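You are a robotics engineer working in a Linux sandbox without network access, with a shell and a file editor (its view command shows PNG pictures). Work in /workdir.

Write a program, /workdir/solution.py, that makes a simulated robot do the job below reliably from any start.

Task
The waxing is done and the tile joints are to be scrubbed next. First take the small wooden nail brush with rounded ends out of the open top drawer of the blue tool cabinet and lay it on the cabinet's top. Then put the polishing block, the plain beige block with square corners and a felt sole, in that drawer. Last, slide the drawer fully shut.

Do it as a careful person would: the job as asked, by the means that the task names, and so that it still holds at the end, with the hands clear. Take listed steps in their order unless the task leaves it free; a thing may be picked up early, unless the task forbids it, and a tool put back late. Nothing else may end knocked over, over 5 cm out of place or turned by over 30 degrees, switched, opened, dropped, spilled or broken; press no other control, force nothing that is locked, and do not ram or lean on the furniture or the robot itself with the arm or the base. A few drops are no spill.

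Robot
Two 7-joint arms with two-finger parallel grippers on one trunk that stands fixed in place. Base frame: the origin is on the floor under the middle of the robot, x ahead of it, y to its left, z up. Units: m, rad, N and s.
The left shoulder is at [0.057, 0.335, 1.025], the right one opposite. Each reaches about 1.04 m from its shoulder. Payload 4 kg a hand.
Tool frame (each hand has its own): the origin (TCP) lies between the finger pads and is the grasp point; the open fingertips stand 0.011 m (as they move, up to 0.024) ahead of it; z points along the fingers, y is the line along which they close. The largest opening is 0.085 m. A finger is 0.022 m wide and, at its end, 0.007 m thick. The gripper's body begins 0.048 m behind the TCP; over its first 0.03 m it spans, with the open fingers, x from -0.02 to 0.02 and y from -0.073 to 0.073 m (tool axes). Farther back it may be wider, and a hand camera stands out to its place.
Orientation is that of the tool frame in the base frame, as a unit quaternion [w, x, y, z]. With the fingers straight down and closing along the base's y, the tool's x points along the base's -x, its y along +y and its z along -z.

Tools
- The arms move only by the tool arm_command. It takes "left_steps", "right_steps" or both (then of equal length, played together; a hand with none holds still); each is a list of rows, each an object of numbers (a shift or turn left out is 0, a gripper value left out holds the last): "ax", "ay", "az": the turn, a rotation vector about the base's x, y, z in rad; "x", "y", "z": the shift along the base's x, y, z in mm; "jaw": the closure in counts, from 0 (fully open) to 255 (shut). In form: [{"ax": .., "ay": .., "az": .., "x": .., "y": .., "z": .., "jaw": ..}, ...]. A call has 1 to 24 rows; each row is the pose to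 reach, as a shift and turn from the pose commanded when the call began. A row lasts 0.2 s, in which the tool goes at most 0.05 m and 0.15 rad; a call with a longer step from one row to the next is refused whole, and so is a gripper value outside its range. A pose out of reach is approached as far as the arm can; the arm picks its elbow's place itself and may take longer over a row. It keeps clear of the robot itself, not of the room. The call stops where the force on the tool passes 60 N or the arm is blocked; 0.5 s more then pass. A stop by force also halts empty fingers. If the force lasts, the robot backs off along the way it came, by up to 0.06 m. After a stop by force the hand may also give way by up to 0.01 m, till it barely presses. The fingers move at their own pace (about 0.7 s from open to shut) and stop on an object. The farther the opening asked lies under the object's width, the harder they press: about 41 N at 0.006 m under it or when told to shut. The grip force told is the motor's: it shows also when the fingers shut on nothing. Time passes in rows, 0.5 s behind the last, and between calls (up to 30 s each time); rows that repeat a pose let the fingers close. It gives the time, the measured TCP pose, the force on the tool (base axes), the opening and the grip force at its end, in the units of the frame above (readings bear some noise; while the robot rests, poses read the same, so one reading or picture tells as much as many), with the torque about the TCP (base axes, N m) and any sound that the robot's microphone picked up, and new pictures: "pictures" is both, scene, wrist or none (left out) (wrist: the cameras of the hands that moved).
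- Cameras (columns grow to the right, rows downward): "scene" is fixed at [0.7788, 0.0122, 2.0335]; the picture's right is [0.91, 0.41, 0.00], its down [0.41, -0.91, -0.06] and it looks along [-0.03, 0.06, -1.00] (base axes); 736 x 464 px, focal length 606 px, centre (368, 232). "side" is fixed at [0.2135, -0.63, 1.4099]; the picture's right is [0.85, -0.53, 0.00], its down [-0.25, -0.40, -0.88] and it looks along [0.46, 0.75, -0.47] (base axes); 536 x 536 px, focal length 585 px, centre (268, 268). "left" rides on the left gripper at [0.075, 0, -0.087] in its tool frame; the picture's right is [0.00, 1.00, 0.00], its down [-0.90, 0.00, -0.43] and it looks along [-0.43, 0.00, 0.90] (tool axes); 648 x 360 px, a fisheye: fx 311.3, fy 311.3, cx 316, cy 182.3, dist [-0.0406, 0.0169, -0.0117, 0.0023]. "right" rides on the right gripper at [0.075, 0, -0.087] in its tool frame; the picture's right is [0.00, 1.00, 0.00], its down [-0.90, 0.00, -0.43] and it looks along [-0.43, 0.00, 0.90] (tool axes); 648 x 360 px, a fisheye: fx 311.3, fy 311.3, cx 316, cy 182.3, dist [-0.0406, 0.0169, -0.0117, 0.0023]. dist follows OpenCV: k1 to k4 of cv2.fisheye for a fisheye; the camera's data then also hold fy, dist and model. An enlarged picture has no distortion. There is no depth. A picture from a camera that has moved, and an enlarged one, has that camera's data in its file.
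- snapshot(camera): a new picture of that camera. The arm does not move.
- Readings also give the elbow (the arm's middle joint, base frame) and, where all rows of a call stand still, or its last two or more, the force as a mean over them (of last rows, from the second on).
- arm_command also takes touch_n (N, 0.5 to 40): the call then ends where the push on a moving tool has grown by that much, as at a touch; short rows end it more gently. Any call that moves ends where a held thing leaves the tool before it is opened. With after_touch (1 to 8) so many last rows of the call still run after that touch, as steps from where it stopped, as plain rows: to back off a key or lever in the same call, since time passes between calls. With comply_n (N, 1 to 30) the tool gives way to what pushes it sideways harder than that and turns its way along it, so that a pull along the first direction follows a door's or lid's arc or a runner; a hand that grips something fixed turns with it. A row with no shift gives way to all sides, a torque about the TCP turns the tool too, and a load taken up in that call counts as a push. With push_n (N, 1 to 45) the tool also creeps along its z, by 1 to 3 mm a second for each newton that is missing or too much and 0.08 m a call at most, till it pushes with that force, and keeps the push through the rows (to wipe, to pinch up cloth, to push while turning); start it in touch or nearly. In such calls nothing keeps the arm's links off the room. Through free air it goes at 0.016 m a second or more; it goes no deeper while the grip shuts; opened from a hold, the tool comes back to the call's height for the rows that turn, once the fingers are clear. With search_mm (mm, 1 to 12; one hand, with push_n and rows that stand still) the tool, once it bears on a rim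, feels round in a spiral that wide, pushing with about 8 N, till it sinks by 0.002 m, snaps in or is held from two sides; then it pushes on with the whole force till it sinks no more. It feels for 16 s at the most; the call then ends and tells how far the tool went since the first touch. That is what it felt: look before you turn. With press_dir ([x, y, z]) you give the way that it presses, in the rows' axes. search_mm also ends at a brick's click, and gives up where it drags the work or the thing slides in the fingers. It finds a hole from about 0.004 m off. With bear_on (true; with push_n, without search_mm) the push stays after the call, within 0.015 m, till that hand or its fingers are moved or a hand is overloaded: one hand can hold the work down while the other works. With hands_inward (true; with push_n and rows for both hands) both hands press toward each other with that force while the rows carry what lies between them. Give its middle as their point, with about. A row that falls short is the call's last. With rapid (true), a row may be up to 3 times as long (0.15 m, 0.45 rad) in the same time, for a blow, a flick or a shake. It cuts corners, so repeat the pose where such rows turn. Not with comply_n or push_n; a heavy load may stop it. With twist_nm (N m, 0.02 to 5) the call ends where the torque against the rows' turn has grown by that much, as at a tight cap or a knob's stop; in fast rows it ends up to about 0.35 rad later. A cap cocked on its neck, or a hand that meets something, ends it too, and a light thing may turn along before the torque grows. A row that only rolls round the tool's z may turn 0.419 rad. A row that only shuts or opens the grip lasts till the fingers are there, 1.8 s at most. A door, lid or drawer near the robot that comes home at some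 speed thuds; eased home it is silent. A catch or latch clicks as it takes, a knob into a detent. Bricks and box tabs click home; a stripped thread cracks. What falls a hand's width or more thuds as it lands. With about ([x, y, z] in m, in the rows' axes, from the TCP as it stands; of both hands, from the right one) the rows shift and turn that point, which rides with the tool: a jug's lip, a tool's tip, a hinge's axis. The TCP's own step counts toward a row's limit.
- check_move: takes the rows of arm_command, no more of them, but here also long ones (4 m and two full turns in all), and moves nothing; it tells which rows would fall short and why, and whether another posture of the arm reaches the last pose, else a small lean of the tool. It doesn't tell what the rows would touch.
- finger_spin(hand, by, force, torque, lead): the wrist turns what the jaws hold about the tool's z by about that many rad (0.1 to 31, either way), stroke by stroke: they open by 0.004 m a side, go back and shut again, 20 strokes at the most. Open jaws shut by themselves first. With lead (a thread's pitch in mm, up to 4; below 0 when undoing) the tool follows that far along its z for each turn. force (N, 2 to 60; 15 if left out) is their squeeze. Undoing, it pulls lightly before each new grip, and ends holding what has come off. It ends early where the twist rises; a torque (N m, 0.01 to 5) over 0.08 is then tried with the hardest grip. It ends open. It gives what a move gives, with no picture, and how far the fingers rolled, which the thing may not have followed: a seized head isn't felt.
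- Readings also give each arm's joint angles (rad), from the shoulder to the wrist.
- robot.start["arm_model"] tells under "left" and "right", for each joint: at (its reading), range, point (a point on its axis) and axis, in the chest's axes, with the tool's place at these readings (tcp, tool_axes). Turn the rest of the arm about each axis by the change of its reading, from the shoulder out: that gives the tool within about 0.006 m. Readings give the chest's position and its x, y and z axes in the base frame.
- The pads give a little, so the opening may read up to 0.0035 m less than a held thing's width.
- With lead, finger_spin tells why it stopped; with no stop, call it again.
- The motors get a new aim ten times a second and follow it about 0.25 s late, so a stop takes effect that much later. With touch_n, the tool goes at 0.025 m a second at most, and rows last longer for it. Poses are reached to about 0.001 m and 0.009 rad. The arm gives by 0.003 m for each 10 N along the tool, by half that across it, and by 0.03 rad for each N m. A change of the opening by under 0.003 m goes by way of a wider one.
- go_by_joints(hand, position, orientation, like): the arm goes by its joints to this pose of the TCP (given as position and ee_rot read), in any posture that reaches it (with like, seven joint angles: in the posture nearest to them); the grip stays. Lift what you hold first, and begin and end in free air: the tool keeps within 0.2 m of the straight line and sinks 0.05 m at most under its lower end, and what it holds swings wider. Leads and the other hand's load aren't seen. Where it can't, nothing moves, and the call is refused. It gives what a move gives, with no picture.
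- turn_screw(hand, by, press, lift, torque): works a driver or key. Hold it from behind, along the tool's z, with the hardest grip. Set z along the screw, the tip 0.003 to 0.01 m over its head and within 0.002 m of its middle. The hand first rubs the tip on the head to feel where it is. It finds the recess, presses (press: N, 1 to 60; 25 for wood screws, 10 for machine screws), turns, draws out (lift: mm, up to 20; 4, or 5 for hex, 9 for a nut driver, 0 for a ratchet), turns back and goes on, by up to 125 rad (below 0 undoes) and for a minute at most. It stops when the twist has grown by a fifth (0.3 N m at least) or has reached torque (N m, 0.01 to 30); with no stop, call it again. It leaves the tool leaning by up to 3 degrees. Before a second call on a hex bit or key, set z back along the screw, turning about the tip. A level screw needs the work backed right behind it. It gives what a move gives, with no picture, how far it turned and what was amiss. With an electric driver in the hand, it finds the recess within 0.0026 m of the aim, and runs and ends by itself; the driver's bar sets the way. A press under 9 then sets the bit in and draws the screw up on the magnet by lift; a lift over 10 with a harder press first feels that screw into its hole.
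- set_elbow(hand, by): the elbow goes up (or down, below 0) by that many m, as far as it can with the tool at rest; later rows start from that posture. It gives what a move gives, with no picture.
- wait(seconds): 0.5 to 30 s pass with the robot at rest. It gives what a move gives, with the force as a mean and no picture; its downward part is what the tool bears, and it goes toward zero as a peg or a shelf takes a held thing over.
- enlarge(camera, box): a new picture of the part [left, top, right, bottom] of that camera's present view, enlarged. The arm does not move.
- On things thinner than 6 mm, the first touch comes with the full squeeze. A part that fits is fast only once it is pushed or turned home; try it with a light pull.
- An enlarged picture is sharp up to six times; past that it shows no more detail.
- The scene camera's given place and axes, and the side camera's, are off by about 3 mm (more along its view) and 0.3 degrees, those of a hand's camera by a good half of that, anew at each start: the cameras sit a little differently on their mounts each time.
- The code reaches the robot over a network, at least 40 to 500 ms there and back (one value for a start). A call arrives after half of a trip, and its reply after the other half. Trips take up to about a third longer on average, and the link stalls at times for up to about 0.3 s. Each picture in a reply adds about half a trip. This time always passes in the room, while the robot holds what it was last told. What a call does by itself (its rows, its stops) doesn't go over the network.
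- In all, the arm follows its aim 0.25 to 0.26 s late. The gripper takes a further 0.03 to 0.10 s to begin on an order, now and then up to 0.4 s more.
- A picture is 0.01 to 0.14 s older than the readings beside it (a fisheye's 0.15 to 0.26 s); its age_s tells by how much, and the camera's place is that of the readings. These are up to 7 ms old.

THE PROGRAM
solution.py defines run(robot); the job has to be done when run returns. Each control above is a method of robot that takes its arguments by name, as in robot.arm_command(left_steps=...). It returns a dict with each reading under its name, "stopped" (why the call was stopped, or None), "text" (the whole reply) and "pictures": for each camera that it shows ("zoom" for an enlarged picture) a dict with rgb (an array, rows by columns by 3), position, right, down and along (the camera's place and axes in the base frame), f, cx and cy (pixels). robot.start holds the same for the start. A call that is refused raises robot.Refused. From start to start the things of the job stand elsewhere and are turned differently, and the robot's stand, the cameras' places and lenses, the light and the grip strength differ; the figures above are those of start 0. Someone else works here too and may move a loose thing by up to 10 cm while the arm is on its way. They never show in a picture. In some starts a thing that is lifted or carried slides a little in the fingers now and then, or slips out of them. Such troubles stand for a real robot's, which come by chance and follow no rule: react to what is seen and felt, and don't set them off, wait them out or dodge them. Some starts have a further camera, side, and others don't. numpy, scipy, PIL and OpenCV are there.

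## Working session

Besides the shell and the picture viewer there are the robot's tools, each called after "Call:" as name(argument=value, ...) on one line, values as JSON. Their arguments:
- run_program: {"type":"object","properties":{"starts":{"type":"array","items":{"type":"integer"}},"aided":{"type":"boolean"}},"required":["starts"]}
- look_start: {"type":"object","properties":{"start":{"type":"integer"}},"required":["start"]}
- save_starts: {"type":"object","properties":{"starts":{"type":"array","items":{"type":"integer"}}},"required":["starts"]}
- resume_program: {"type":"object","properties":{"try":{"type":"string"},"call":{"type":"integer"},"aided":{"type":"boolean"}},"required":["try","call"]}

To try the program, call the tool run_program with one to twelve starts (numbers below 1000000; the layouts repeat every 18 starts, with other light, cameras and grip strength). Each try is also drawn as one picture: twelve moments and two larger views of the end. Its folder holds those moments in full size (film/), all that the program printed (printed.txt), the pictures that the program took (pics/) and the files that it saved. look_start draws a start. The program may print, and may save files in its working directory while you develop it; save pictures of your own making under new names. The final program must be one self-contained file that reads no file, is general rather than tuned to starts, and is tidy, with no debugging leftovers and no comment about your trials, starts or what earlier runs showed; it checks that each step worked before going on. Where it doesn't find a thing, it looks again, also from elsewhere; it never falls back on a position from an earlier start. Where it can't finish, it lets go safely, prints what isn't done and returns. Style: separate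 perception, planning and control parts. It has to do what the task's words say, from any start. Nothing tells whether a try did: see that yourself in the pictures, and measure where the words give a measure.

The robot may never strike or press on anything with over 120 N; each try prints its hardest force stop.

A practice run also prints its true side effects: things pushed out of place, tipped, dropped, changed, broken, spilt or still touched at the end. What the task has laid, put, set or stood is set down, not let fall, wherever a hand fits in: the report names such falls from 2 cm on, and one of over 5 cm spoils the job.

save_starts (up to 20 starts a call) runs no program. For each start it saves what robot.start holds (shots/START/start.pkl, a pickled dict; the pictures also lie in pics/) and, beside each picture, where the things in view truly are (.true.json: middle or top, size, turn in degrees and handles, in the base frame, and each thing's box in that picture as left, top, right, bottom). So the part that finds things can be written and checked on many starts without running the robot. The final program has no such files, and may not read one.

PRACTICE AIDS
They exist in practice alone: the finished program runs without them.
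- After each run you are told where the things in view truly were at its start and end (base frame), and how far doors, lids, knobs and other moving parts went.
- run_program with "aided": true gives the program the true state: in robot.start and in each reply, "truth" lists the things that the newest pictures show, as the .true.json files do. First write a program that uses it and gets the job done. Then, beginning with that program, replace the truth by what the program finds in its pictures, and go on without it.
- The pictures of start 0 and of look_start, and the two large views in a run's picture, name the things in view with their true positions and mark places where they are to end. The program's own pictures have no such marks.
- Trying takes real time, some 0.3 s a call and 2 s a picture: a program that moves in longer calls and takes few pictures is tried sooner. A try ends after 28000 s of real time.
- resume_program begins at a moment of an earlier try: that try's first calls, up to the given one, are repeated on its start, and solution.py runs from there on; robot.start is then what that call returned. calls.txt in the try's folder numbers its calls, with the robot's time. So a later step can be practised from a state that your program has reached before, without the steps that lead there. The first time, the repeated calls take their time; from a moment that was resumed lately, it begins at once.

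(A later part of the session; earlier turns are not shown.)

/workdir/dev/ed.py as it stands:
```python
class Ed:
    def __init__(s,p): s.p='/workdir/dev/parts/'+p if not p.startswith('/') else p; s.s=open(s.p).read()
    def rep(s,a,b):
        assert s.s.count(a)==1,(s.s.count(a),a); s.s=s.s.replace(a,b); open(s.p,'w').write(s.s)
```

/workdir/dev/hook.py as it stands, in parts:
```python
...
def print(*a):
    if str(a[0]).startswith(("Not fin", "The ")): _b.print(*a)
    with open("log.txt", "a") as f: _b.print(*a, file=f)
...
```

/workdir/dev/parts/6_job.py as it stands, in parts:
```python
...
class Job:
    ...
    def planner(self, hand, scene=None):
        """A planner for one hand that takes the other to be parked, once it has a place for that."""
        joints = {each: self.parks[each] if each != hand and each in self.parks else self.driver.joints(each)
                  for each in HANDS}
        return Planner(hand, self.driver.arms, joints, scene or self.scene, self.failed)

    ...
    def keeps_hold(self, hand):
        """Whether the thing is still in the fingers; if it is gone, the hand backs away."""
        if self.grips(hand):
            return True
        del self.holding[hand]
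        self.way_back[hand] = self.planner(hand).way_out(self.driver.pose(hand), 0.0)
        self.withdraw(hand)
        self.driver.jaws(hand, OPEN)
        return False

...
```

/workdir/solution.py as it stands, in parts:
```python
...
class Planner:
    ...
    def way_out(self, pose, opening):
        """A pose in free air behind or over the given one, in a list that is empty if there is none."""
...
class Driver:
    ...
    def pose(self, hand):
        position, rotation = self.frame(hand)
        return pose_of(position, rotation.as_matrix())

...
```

View /workdir/dev/m407.png

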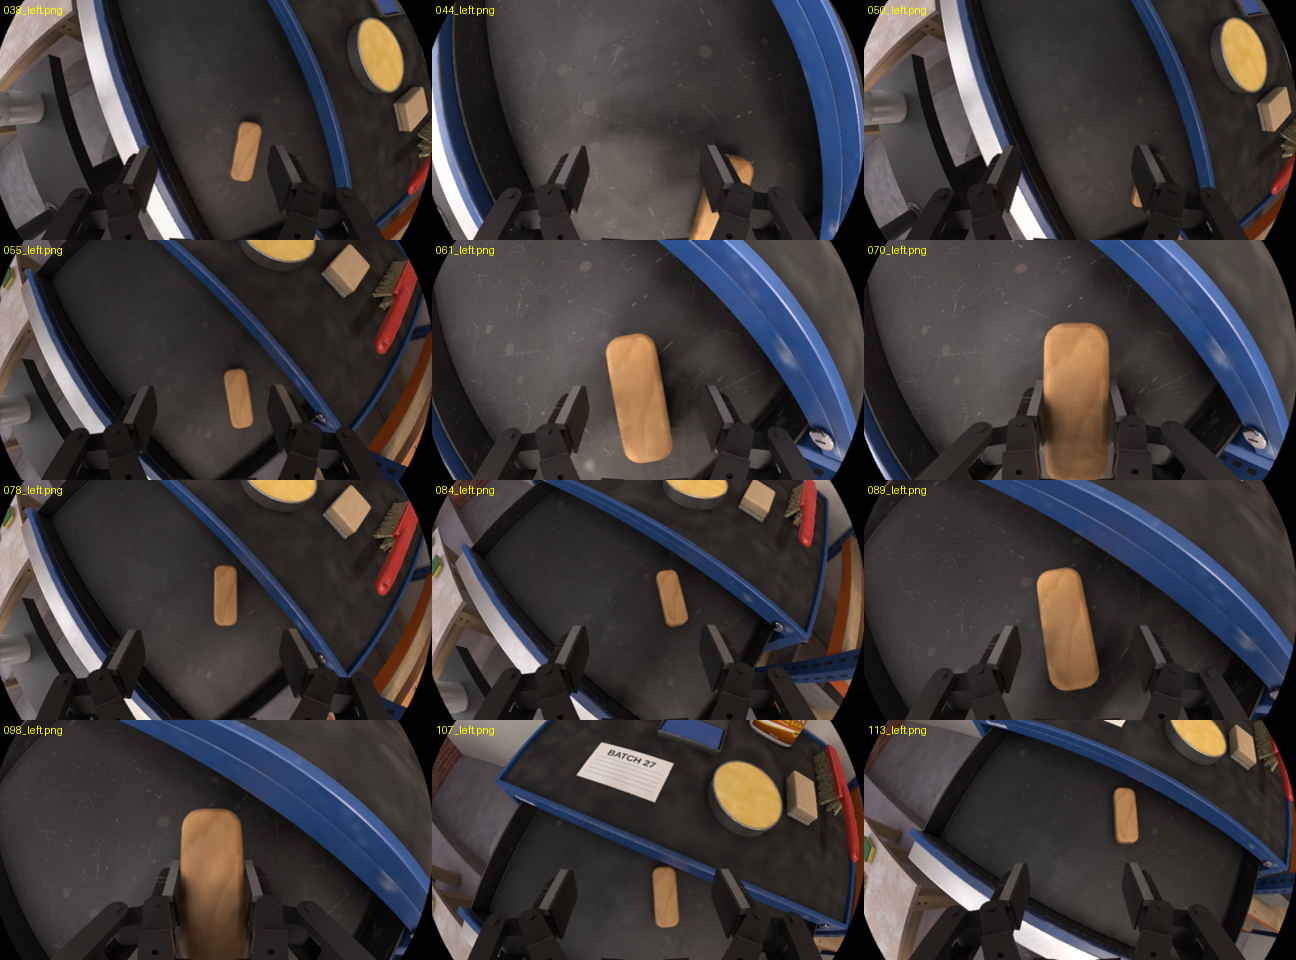

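```bash
cd /workdir/dev; python - <<'E'
from ed import Ed
e=Ed('6_job.py')
e.rep('''        del self.holding[hand]
        self.way_back[hand] = self.planner(hand).way_out(self.driver.pose(hand), 0.0)''','''        print(f"The {self.holding.pop(hand).name} has slipped out of the fingers.")
        self.way_back[hand] = self.planner(hand).way_out(self.driver.pose(hand), 0.0)''')
E
cd ..; sh dev/build.sh; python -c "import ast;ast.parse(open('solution.py').read())"
```

```text
(no output)
```

Call:
run_program(starts=[412,413,414,415,416,417,418,419,420,421,422,423])

```text
start 412: the program ran to its end; ended at 310 s after 155 calls; force stops 0; side effects: none; picture: runs/031_start412/film.png
truly, at the start (base frame, m): nail brush middle [0.65, 0.017, 0.869], turned -23.0 degrees; cabinet top top [0.918, 0.15, 0.96], turned -90.0 degrees; felt polishing block middle [0.915, -0.012, 0.976], turned 110.0 degrees; top cabinet drawer inside top [0.659, 0.15, 0.852], turned -90.0 degrees; top cabinet drawer middle [0.569, 0.15, 0.872], slid to 0.25 (shut 0.0, open 0.375)
truly, at the end (base frame, m): nail brush middle [0.759, 0.0, 0.977], turned -70.0 degrees; cabinet top top [0.918, 0.15, 0.96], turned -90.0 degrees; felt polishing block middle [0.968, 0.029, 0.868], turned 151.0 degrees; top cabinet drawer middle [0.819, 0.15, 0.872], slid to -0.0 (shut 0.0, open 0.375)
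truly, parts that move: top cabinet drawer slides from 0 (shut) to 375 (open) mm: 250 at the start, -0 to 354.4 on the way, -0 at the end; degreaser bottle trigger turns from 0 (shut) to 20 (open) degrees: -0 at the start, -0 to -0 on the way, -0 at the end; second cabinet drawer slides from 0 (shut) to 375 (open) mm: 0 at the start, 0 to 0 on the way, 0 at the end; third cabinet drawer slides from 0 (shut) to 375 (open) mm: 0 at the start, 0 to 0 on the way, 0 at the end; fourth cabinet drawer slides from 0 (shut) to 375 (open) mm: 0 at the start, 0 to 0 on the way, 0 at the end

start 413: the program ran to its end; ended at 170 s after 98 calls; force stops 0; side effects: none; picture: runs/031_start413/film.png
truly, at the start (base frame, m): nail brush middle [0.485, -0.438, 0.869], turned 129.0 degrees; cabinet top top [0.5, -0.718, 0.96], turned 180.0 degrees; felt polishing block middle [0.339, -0.878, 0.976], turned -152.0 degrees; top cabinet drawer inside top [0.5, -0.459, 0.852], turned -180.0 degrees; top cabinet drawer middle [0.5, -0.369, 0.872], slid to 0.25 (shut 0.0, open 0.375); hand brush middle [0.25, -0.71, 0.999], turned -90.0 degrees; paste wax tin middle [0.52, -0.671, 0.974], turned -90.0 degrees
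truly, at the end (base frame, m): nail brush middle [0.412, -0.568, 0.977], turned 146.0 degrees; cabinet top top [0.5, -0.718, 0.96], turned 180.0 degrees; felt polishing block middle [0.367, -0.642, 0.868], turned -11.0 degrees; top cabinet drawer middle [0.5, -0.619, 0.872], slid to -0.0 (shut 0.0, open 0.375); hand brush middle [0.25, -0.71, 0.999], turned -90.0 degrees
truly, parts that move: top cabinet drawer slides from 0 (shut) to 375 (open) mm: 250 at the start, -0 to 250 on the way, -0 at the end; second cabinet drawer slides from 0 (shut) to 375 (open) mm: 0 at the start, 0 to 0 on the way, 0 at the end; third cabinet drawer slides from 0 (shut) to 375 (open) mm: 0 at the start, 0 to 0 on the way, 0 at the end; fourth cabinet drawer slides from 0 (shut) to 375 (open) mm: 0 at the start, 0 to 0 on the way, 0 at the end; degreaser bottle trigger turns from 0 (shut) to 20 (open) degrees: -0 at the start, -0 to -0 on the way, -0 at the end

start 414: the program ran to its end; ended at 212 s after 105 calls; force stops 0; side effects: none; picture: runs/031_start414/film.png
truly, at the start (base frame, m): nail brush middle [0.625, 0.008, 0.869], turned 163.0 degrees; cabinet top top [0.918, 0.1, 0.96], turned -90.0 degrees; felt polishing block middle [0.848, -0.031, 0.976], turned -105.0 degrees; top cabinet drawer inside top [0.659, 0.1, 0.852], turned -90.0 degrees; top cabinet drawer middle [0.569, 0.1, 0.872], slid to 0.25 (shut 0.0, open 0.375)
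truly, at the end (base frame, m): nail brush middle [0.768, 0.366, 0.977], turned -177.0 degrees; cabinet top top [0.918, 0.1, 0.96], turned -90.0 degrees; felt polishing block middle [0.863, -0.001, 0.868], turned -148.0 degrees; top cabinet drawer middle [0.819, 0.1, 0.872], slid to -0.0 (shut 0.0, open 0.375)
truly, parts that move: top cabinet drawer slides from 0 (shut) to 375 (open) mm: 250 at the start, -0 to 250 on the way, -0 at the end; second cabinet drawer slides from 0 (shut) to 375 (open) mm: 0 at the start, 0 to 0 on the way, 0 at the end; degreaser bottle trigger turns from 0 (shut) to 20 (open) degrees: -0 at the start, -0 to -0 on the way, -0 at the end; third cabinet drawer slides from 0 (shut) to 375 (open) mm: 0 at the start, 0 to 0 on the way, 0 at the end; fourth cabinet drawer slides from 0 (shut) to 375 (open) mm: 0 at the start, 0 to 0 on the way, 0 at the end

start 415: the program ran to its end; ended at 166 s after 104 calls; force stops 0; side effects: none; picture: runs/031_start415/film.png
truly, at the start (base frame, m): nail brush middle [0.585, 0.279, 0.869], turned 142.0 degrees; cabinet top top [0.918, 0.15, 0.96], turned -90.0 degrees; felt polishing block middle [0.903, 0.04, 0.976], turned 64.0 degrees; top cabinet drawer inside top [0.659, 0.15, 0.852], turned -90.0 degrees; top cabinet drawer middle [0.569, 0.15, 0.872], slid to 0.25 (shut 0.0, open 0.375); batch card middle [0.79, 0.384, 0.96], turned -90.0 degrees; paste wax tin middle [0.81, 0.204, 0.974], turned 0.0 degrees
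truly, at the end (base frame, m): nail brush middle [0.762, 0.001, 0.977], turned 110.0 degrees; cabinet top top [0.918, 0.15, 0.96], turned -90.0 degrees; felt polishing block middle [0.874, 0.059, 0.868], turned 64.0 degrees; top cabinet drawer middle [0.819, 0.15, 0.872], slid to -0.0 (shut 0.0, open 0.375)
truly, parts that move: top cabinet drawer slides from 0 (shut) to 375 (open) mm: 250 at the start, -0 to 250 on the way, -0 at the end; second cabinet drawer slides from 0 (shut) to 375 (open) mm: 0 at the start, 0 to 0 on the way, 0 at the end; third cabinet drawer slides from 0 (shut) to 375 (open) mm: 0 at the start, 0 to 0 on the way, 0 at the end; fourth cabinet drawer slides from 0 (shut) to 375 (open) mm: 0 at the start, 0 to 0 on the way, 0 at the end; degreaser bottle trigger turns from 0 (shut) to 20 (open) degrees: -0 at the start, -0 to -0 on the way, -0 at the end

start 416: the program ran to its end; ended at 270 s after 138 calls; force stops 0; side effects: none; picture: runs/031_start416/film.png
truly, at the start (base frame, m): nail brush middle [0.561, -0.03, 0.869], turned -29.0 degrees; cabinet top top [0.968, 0.1, 0.96], turned -90.0 degrees; felt polishing block middle [0.894, -0.061, 0.976], turned -51.0 degrees; top cabinet drawer inside top [0.709, 0.1, 0.852], turned -90.0 degrees; top cabinet drawer middle [0.619, 0.1, 0.872], slid to 0.25 (shut 0.0, open 0.375)
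truly, at the end (base frame, m): nail brush middle [0.822, 0.16, 0.977], turned -127.0 degrees; cabinet top top [0.968, 0.1, 0.96], turned -90.0 degrees; felt polishing block middle [1.025, -0.026, 0.868], turned -31.0 degrees; top cabinet drawer middle [0.869, 0.1, 0.872], slid to -0.0 (shut 0.0, open 0.375)
truly, parts that move: top cabinet drawer slides from 0 (shut) to 375 (open) mm: 250 at the start, -0 to 352.5 on the way, -0 at the end; second cabinet drawer slides from 0 (shut) to 375 (open) mm: 0 at the start, 0 to 0 on the way, 0 at the end; third cabinet drawer slides from 0 (shut) to 375 (open) mm: 0 at the start, 0 to 0 on the way, 0 at the end; degreaser bottle trigger turns from 0 (shut) to 20 (open) degrees: -0 at the start, -0 to -0 on the way, -0 at the end; fourth cabinet drawer slides from 0 (shut) to 375 (open) mm: 0 at the start, 0 to 0 on the way, 0 at the end

start 417: the program ran to its end; ended at 189 s after 106 calls; force stops 0; side effects: none; picture: runs/031_start417/film.png
truly, at the start (base frame, m): nail brush middle [0.683, 0.131, 0.869], turned -98.0 degrees; cabinet top top [0.968, 0.15, 0.96], turned -90.0 degrees; felt polishing block middle [0.811, -0.02, 0.976], turned 4.0 degrees; top cabinet drawer inside top [0.709, 0.15, 0.852], turned -90.0 degrees; top cabinet drawer middle [0.619, 0.15, 0.872], slid to 0.25 (shut 0.0, open 0.375)
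truly, at the end (base frame, m): nail brush middle [0.859, 0.078, 0.977], turned 162.0 degrees; cabinet top top [0.968, 0.15, 0.96], turned -90.0 degrees; felt polishing block middle [0.921, -0.03, 0.868], turned 26.0 degrees; top cabinet drawer middle [0.869, 0.15, 0.872], slid to -0.0 (shut 0.0, open 0.375)
truly, parts that move: top cabinet drawer slides from 0 (shut) to 375 (open) mm: 250 at the start, -0 to 250 on the way, -0 at the end; second cabinet drawer slides from 0 (shut) to 375 (open) mm: 0 at the start, 0 to 0 on the way, 0 at the end; third cabinet drawer slides from 0 (shut) to 375 (open) mm: 0 at the start, 0 to 0 on the way, 0 at the end; fourth cabinet drawer slides from 0 (shut) to 375 (open) mm: 0 at the start, 0 to 0 on the way, 0 at the end; degreaser bottle trigger turns from 0 (shut) to 20 (open) degrees: -0 at the start, -0 to -0 on the way, -0 at the end

start 418: the program ran to its end; ended at 209 s after 107 calls; force stops 0; side effects: none; picture: runs/031_start418/film.png
truly, at the start (base frame, m): nail brush middle [0.548, 0.231, 0.869], turned 87.0 degrees; cabinet top top [0.918, 0.1, 0.96], turned -90.0 degrees; felt polishing block middle [0.803, 0.011, 0.976], turned 2.0 degrees; top cabinet drawer inside top [0.659, 0.1, 0.852], turned -90.0 degrees; top cabinet drawer middle [0.569, 0.1, 0.872], slid to 0.25 (shut 0.0, open 0.375)
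truly, at the end (base frame, m): nail brush middle [0.913, -0.048, 0.977], turned -1.0 degrees; cabinet top top [0.918, 0.1, 0.96], turned -90.0 degrees; felt polishing block middle [0.871, 0.037, 0.868], turned -29.0 degrees; top cabinet drawer middle [0.819, 0.1, 0.872], slid to -0.0 (shut 0.0, open 0.375)
truly, parts that move: top cabinet drawer slides from 0 (shut) to 375 (open) mm: 250 at the start, -0 to 250 on the way, -0 at the end; degreaser bottle trigger turns from 0 (shut) to 20 (open) degrees: -0 at the start, -0 to -0 on the way, -0 at the end; second cabinet drawer slides from 0 (shut) to 375 (open) mm: 0 at the start, 0 to 0 on the way, 0 at the end; third cabinet drawer slides from 0 (shut) to 375 (open) mm: 0 at the start, 0 to 0 on the way, 0 at the end; fourth cabinet drawer slides from 0 (shut) to 375 (open) mm: 0 at the start, 0 to 0 on the way, 0 at the end

start 419: the program ran to its end; ended at 213 s after 110 calls; force stops 0; side effects: none; picture: runs/031_start419/film.png
truly, at the start (base frame, m): nail brush middle [0.531, 0.226, 0.869], turned 49.0 degrees; cabinet top top [0.918, 0.1, 0.96], turned -90.0 degrees; felt polishing block middle [0.929, -0.007, 0.976], turned -128.0 degrees; top cabinet drawer inside top [0.659, 0.1, 0.852], turned -90.0 degrees; top cabinet drawer middle [0.569, 0.1, 0.872], slid to 0.25 (shut 0.0, open 0.375)
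truly, at the end (base frame, m): nail brush middle [0.782, 0.357, 0.977], turned -178.0 degrees; cabinet top top [0.918, 0.1, 0.96], turned -90.0 degrees; felt polishing block middle [0.858, 0.01, 0.868], turned -147.0 degrees; top cabinet drawer middle [0.819, 0.1, 0.872], slid to -0.0 (shut 0.0, open 0.375)
truly, parts that move: top cabinet drawer slides from 0 (shut) to 375 (open) mm: 250 at the start, -0 to 250 on the way, -0 at the end; second cabinet drawer slides from 0 (shut) to 375 (open) mm: 0 at the start, 0 to 0 on the way, 0 at the end; third cabinet drawer slides from 0 (shut) to 375 (open) mm: 0 at the start, 0 to 0 on the way, 0 at the end; fourth cabinet drawer slides from 0 (shut) to 375 (open) mm: 0 at the start, 0 to 0 on the way, 0 at the end; degreaser bottle trigger turns from 0 (shut) to 20 (open) degrees: -0 at the start, -0 to -0 on the way, -0 at the end

start 420: the program ran to its end; ended at 260 s after 120 calls; force stops 0; side effects: none; picture: runs/031_start420/film.png
truly, at the start (base frame, m): nail brush middle [0.557, 0.278, 0.869], turned 54.0 degrees; cabinet top top [0.968, 0.1, 0.96], turned -90.0 degrees; felt polishing block middle [0.867, -0.079, 0.976], turned 4.0 degrees; top cabinet drawer inside top [0.709, 0.1, 0.852], turned -90.0 degrees; top cabinet drawer middle [0.619, 0.1, 0.872], slid to 0.25 (shut 0.0, open 0.375)
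truly, at the end (base frame, m): nail brush middle [0.835, 0.371, 0.977], turned -177.0 degrees; cabinet top top [0.968, 0.1, 0.96], turned -90.0 degrees; felt polishing block middle [1.018, -0.064, 0.868], turned -32.0 degrees; top cabinet drawer middle [0.869, 0.1, 0.872], slid to -0.0 (shut 0.0, open 0.375)
truly, parts that move: top cabinet drawer slides from 0 (shut) to 375 (open) mm: 250 at the start, -0 to 354 on the way, -0 at the end; second cabinet drawer slides from 0 (shut) to 375 (open) mm: 0 at the start, 0 to 0 on the way, 0 at the end; third cabinet drawer slides from 0 (shut) to 375 (open) mm: 0 at the start, 0 to 0 on the way, 0 at the end; degreaser bottle trigger turns from 0 (shut) to 20 (open) degrees: -0 at the start, -0 to -0 on the way, -0 at the end; fourth cabinet drawer slides from 0 (shut) to 375 (open) mm: 0 at the start, 0 to 0 on the way, 0 at the end

start 421: the program ran to its end; ended at 230 s after 117 calls; force stops 0; side effects: none; picture: runs/031_start421/film.png
truly, at the start (base frame, m): nail brush middle [0.694, -0.081, 0.869], turned -172.0 degrees; cabinet top top [0.968, 0.1, 0.96], turned -90.0 degrees; felt polishing block middle [0.832, -0.066, 0.976], turned 51.0 degrees; top cabinet drawer inside top [0.709, 0.1, 0.852], turned -90.0 degrees; top cabinet drawer middle [0.619, 0.1, 0.872], slid to 0.25 (shut 0.0, open 0.375)
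truly, at the end (base frame, m): nail brush middle [0.822, 0.208, 0.977], turned 151.0 degrees; cabinet top top [0.968, 0.1, 0.96], turned -90.0 degrees; felt polishing block middle [0.907, -0.122, 0.868], turned 34.0 degrees; top cabinet drawer middle [0.869, 0.1, 0.872], slid to -0.0 (shut 0.0, open 0.375)
truly, parts that move: top cabinet drawer slides from 0 (shut) to 375 (open) mm: 250 at the start, -0 to 250 on the way, -0 at the end; second cabinet drawer slides from 0 (shut) to 375 (open) mm: 0 at the start, 0 to 0 on the way, 0 at the end; third cabinet drawer slides from 0 (shut) to 375 (open) mm: 0 at the start, 0 to 0 on the way, 0 at the end; fourth cabinet drawer slides from 0 (shut) to 375 (open) mm: 0 at the start, 0 to 0 on the way, 0 at the end; degreaser bottle trigger turns from 0 (shut) to 20 (open) degrees: -0 at the start, -0 to -0 on the way, -0 at the end

start 422: the program ran to its end; ended at 189 s after 104 calls; force stops 0; side effects: none; picture: runs/031_start422/film.png
truly, at the start (base frame, m): nail brush middle [0.58, -0.072, 0.869], turned 168.0 degrees; cabinet top top [0.918, 0.1, 0.96], turned -90.0 degrees; felt polishing block middle [0.808, -0.042, 0.976], turned -113.0 degrees; top cabinet drawer inside top [0.659, 0.1, 0.852], turned -90.0 degrees; top cabinet drawer middle [0.569, 0.1, 0.872], slid to 0.25 (shut 0.0, open 0.375)
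truly, at the end (base frame, m): nail brush middle [0.759, 0.221, 0.977], turned 126.0 degrees; cabinet top top [0.918, 0.1, 0.96], turned -90.0 degrees; felt polishing block middle [0.862, -0.02, 0.868], turned -150.0 degrees; top cabinet drawer middle [0.819, 0.1, 0.872], slid to -0.0 (shut 0.0, open 0.375)
truly, parts that move: top cabinet drawer slides from 0 (shut) to 375 (open) mm: 250 at the start, -0 to 250 on the way, -0 at the end; second cabinet drawer slides from 0 (shut) to 375 (open) mm: 0 at the start, 0 to 0 on the way, 0 at the end; third cabinet drawer slides from 0 (shut) to 375 (open) mm: 0 at the start, 0 to 0 on the way, 0 at the end; fourth cabinet drawer slides from 0 (shut) to 375 (open) mm: 0 at the start, 0 to 0 on the way, 0 at the end; degreaser bottle trigger turns from 0 (shut) to 20 (open) degrees: -0 at the start, -0 to -0 on the way, -0 at the end

start 423: the program ran to its end; ended at 331 s after 206 calls; force stops 0; side effects: none; picture: runs/031_start423/film.png
truly, at the start (base frame, m): nail brush middle [0.517, -0.057, 0.869], turned 5.0 degrees; cabinet top top [0.918, 0.1, 0.96], turned -90.0 degrees; felt polishing block middle [0.732, 0.112, 0.976], turned 98.0 degrees; top cabinet drawer inside top [0.659, 0.1, 0.852], turned -90.0 degrees; top cabinet drawer middle [0.569, 0.1, 0.872], slid to 0.25 (shut 0.0, open 0.375)
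truly, at the end (base frame, m): nail brush middle [0.78, -0.033, 0.977], turned 22.0 degrees; cabinet top top [0.918, 0.1, 0.96], turned -90.0 degrees; felt polishing block middle [0.853, 0.131, 0.868], turned 69.0 degrees; top cabinet drawer middle [0.819, 0.1, 0.872], slid to -0.0 (shut 0.0, open 0.375)
truly, parts that move: top cabinet drawer slides from 0 (shut) to 375 (open) mm: 250 at the start, -0 to 250 on the way, -0 at the end; second cabinet drawer slides from 0 (shut) to 375 (open) mm: 0 at the start, 0 to 0 on the way, 0 at the end; third cabinet drawer slides from 0 (shut) to 375 (open) mm: 0 at the start, 0 to 0 on the way, 0 at the end; fourth cabinet drawer slides from 0 (shut) to 375 (open) mm: 0 at the start, 0 to 0 on the way, 0 at the end; degreaser bottle trigger turns from 0 (shut) to 20 (open) degrees: -0 at the start, -0 to -0 on the way, -0 at the end
The nail brush has slipped out of the fingers.
The nail brush has slipped out of the fingers.
The nail brush has slipped out of the fingers.
The nail brush has slipped out of the fingers.
```

View /workdir/runs/031_start420/film.png

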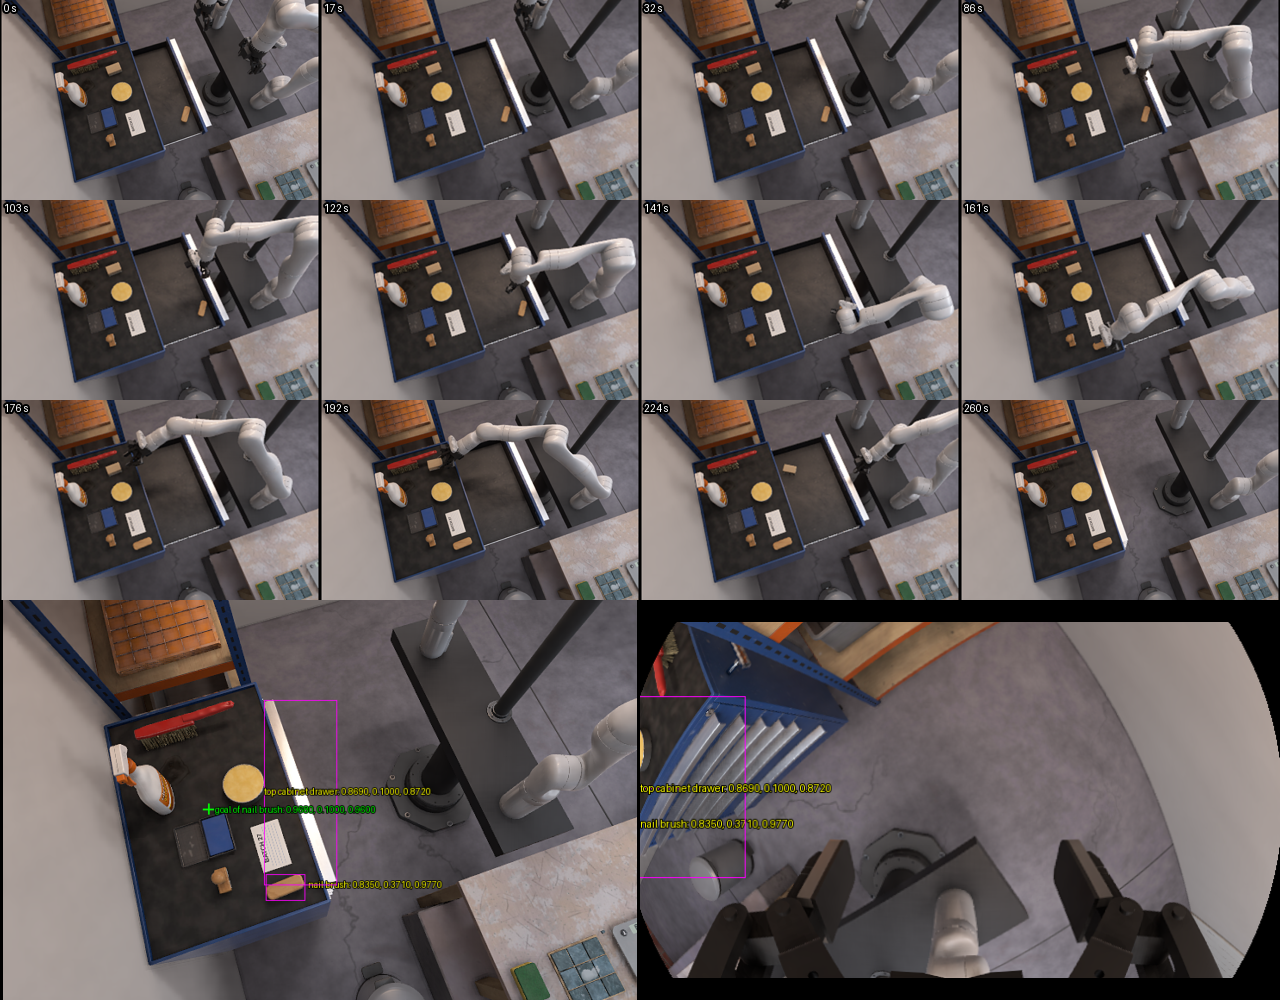

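View /workdir/runs/031_start423/film.png

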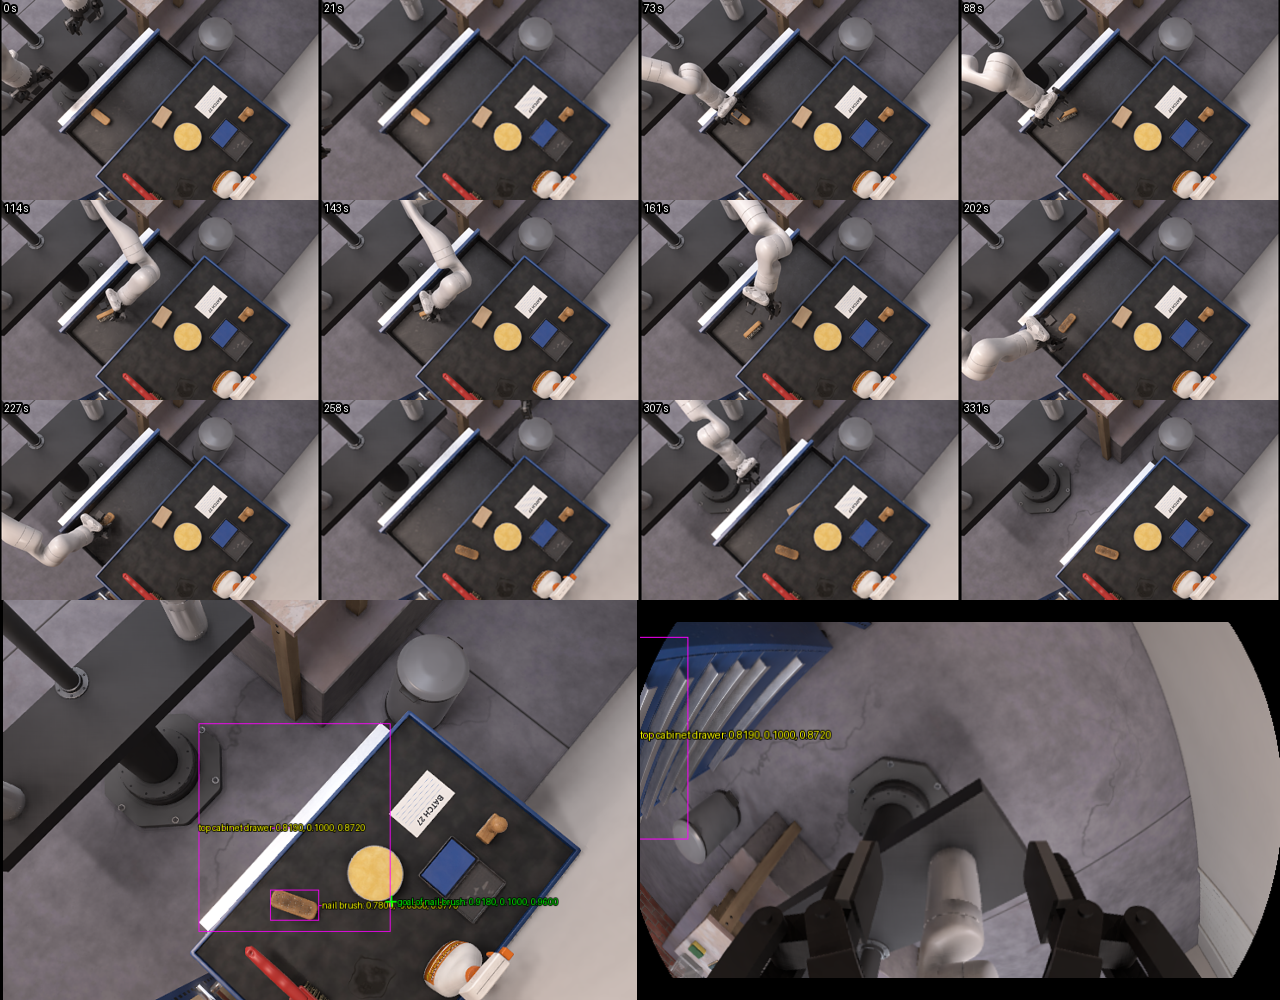

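```bash
cd /workdir; grep -c . runs/031_*/printed.txt
```

```text
runs/031_start412/printed.txt:0
runs/031_start413/printed.txt:0
runs/031_start414/printed.txt:0
runs/031_start415/printed.txt:0
runs/031_start416/printed.txt:0
runs/031_start417/printed.txt:0
runs/031_start418/printed.txt:0
runs/031_start419/printed.txt:0
runs/031_start420/printed.txt:0
runs/031_start421/printed.txt:0
runs/031_start422/printed.txt:0
runs/031_start423/printed.txt:4
```

```bash
cd /workdir/dev; export OMP_NUM_THREADS=1; cat t_plan.py | head -40; timeout 500 python t_plan.py 6 2 16 2>&1 | cut -c1-200
```

```text
from t_perc import *
from dataclasses import replace
np.set_printoptions(precision=2)
SC=pickle.load(open('/workdir/dev/scenes.pkl','rb'))
def scene_of(s):
    e=SC[s]; cabn=S.Cabinet(*e['cab']); cl=dict(e['clutter'])
    c=cabn.to_local([*cl['tin'][:2],0]); x,y,_=cabn.to_base(c+[.219,-.041,0]); cl['bottle']=(x,y,cabn.yaw+np.pi/2)
    th={k:S.Thing(S.RESTS[k][0],*p) for k,p in zip((S.BRUSH,S.BLOCK),e['things'])}
    return S.Scene(cabn,cl,th)
def desc(p,sc):
    if p is None: return 'NONE'
    g=p.approach.path[-1]; pl=p.carry[-1]; sk=np.degrees(S.wrap(g[3]-p.thing.yaw,np.pi))
    return f'{p.approach.hand[0]} c{p.cost:.1f} yaw{np.degrees(g[3]):.0f} sk{sk:.0f} t{np.degrees(g[4]):.0f} r{np.degrees(g[5]):.0f} ah{p.hold.ahead*1000:.0f} z{(g[2]-p.thing.z)*1000:.0f} o{p.hold.opening*1000:.0f} -> {np.round(sc.cabinet.to_local(pl[:3])[:2]*1000)} yaw{np.degrees(pl[3]):.0f} h{p.carry[1][2]:.3f} mc{p.approach.cost:.1f}'
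def parked(s,sc,verbose=True):
    d,T=load(s); A=arms(d); J={h:np.array(d[h+'_joint angles']) for h in S.HANDS}; cam=np.array(d['pictures']['scene']['position'])
    for h in S.HANDS:
        P=S.Planner(h,A,J,sc); ok=False
        for q in P.parking(cam):
            w=P.transit(q)
            if w is not None: J[h]=q; ok=True; break
        if verbose: print('   park',h,ok and len(w),J[h],A[h].forward(J[h][None])[0][0])
    return A,J
if __name__=='__main__':
  for s in [int(a) for a in sys.argv[1:]] or range(18):
    sc=scene_of(s); t=time.time(); print(s); A,J=parked(s,sc)
    PL=lambda: [S.Planner(h,A,J,sc) for h in S.HANDS]
    t1=time.time(); b=S.plan_pick(PL(),sc.things[S.BLOCK],S.FLOOR_Z); t2=time.time()
    print('   block',desc(b,sc),f'{t2-t1:.1f}s', b and S.Planner(b.approach.hand,A,J,sc).transit(b.approach.posture) is not None)
    r=S.plan_pick(PL(),sc.things[S.BRUSH],S.MAT_Z,False,S.swept_low(b) if b else ()); t3=time.time()
    print('   brush',desc(r,sc),f'{t3-t2:.1f}s', r and S.Planner(r.approach.hand,A,J,sc).transit(r.approach.posture) is not None)
    for name,f in (('look',lambda P:P.lookout(-.36,0,1.22,1.0)),('push',lambda P:P.push()),('pull',lambda P:P.pull(.32))):
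        ms=[f(P) for P in PL()]; print('  ',name,[(m.hand,round(m.cost,2),None if m.path is None else np.round(sc.cabinet.to_local(m.path[0,:3]),2).tolist()) for m in ms],end='')
    print(f' {time.time()-t3:.1f}s')
6
   park left 1 [-1.2  -0.05  0.    1.07  0.    1.85  0.  ] [0.18 0.64 1.31]
   park right 1 [-0.4  -0.05  0.    1.62  0.    1.57  0.  ] [ 0.33 -0.44  1.14]
   block l c2.9 yaw-6 sk-10 t53 r0 ah36 z25 o75 -> [-319. -180.] yaw-56 h1.021 mc0.2 3.1s True
   brush l c4.1 yaw-136 sk-10 t22 r9 ah28 z33 o71 -> [-163.  269.] yaw3 h1.045 mc0.7 13.0s True
   look [('left', np.float64(0.04), [-0.36, 0.0, 1.22]), ('right', np.float64(0.03), [-0.36, 0.0, 1.22])]   push [('left', np.float64(0.04), [-0.56, 0.0, 1.03]), ('right', np.float64(0.03), [-0.56, 0.
2
   park left 1 [-1.2  -0.05  0.    1.07  0.    1.85  0.  ] [0.18 0.64 1.31]
   park right 1 [-0.6  -0.05  0.    1.07  0.    1.85  0.  ] [ 0.33 -0.51  1.31]
   block l c1.6 yaw-51 sk0 t53 r0 ah18 z25 o75 -> [-311.  -77.] yaw-48 h1.021 mc0.4 2.7s True
   brush r c2.5 yaw131 sk-20 t53 r0 ah6 z26 o71 -> [-152.   71.] yaw34 h0.983 mc1.0 2.9s True
   look [('left', np.float64(0.04), [-0.36, 0.0, 1.22]), ('right', np.float64(0.03), [-0.36, 0.0, 1.22])]   push [('left', np.float64(0.04), [-0.56, 0.0, 1.03]), ('right', np.float64(0.03), [-0.56, 0.
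16
   park left 1 [-1.6  -0.05  0.    1.07  0.    1.85  0.  ] [0.05 0.66 1.31]
   park right 1 [-0.4  -0.05  0.    1.62  0.    1.57  0.  ] [ 0.33 -0.44  1.14]
   block l c4.4 yaw-40 sk30 t53 r9 ah6 z29 o85 -> [-305.  -28.] yaw-21 h1.027 mc1.0 1.7s True
   brush l c2.1 yaw-13 sk10 t38 r0 ah5 z29 o71 -> [-56. -14.] yaw-14 h1.034 mc0.1 3.6s True
   look [('left', np.float64(0.04), [-0.36, 0.0, 1.22]), ('right', np.float64(0.03), [-0.36, 0.0, 1.22])]   push [('left', np.float64(0.15), [-0.56, 0.0, 1.03]), ('right', np.float64(0.03), [-0.56, 0.
```

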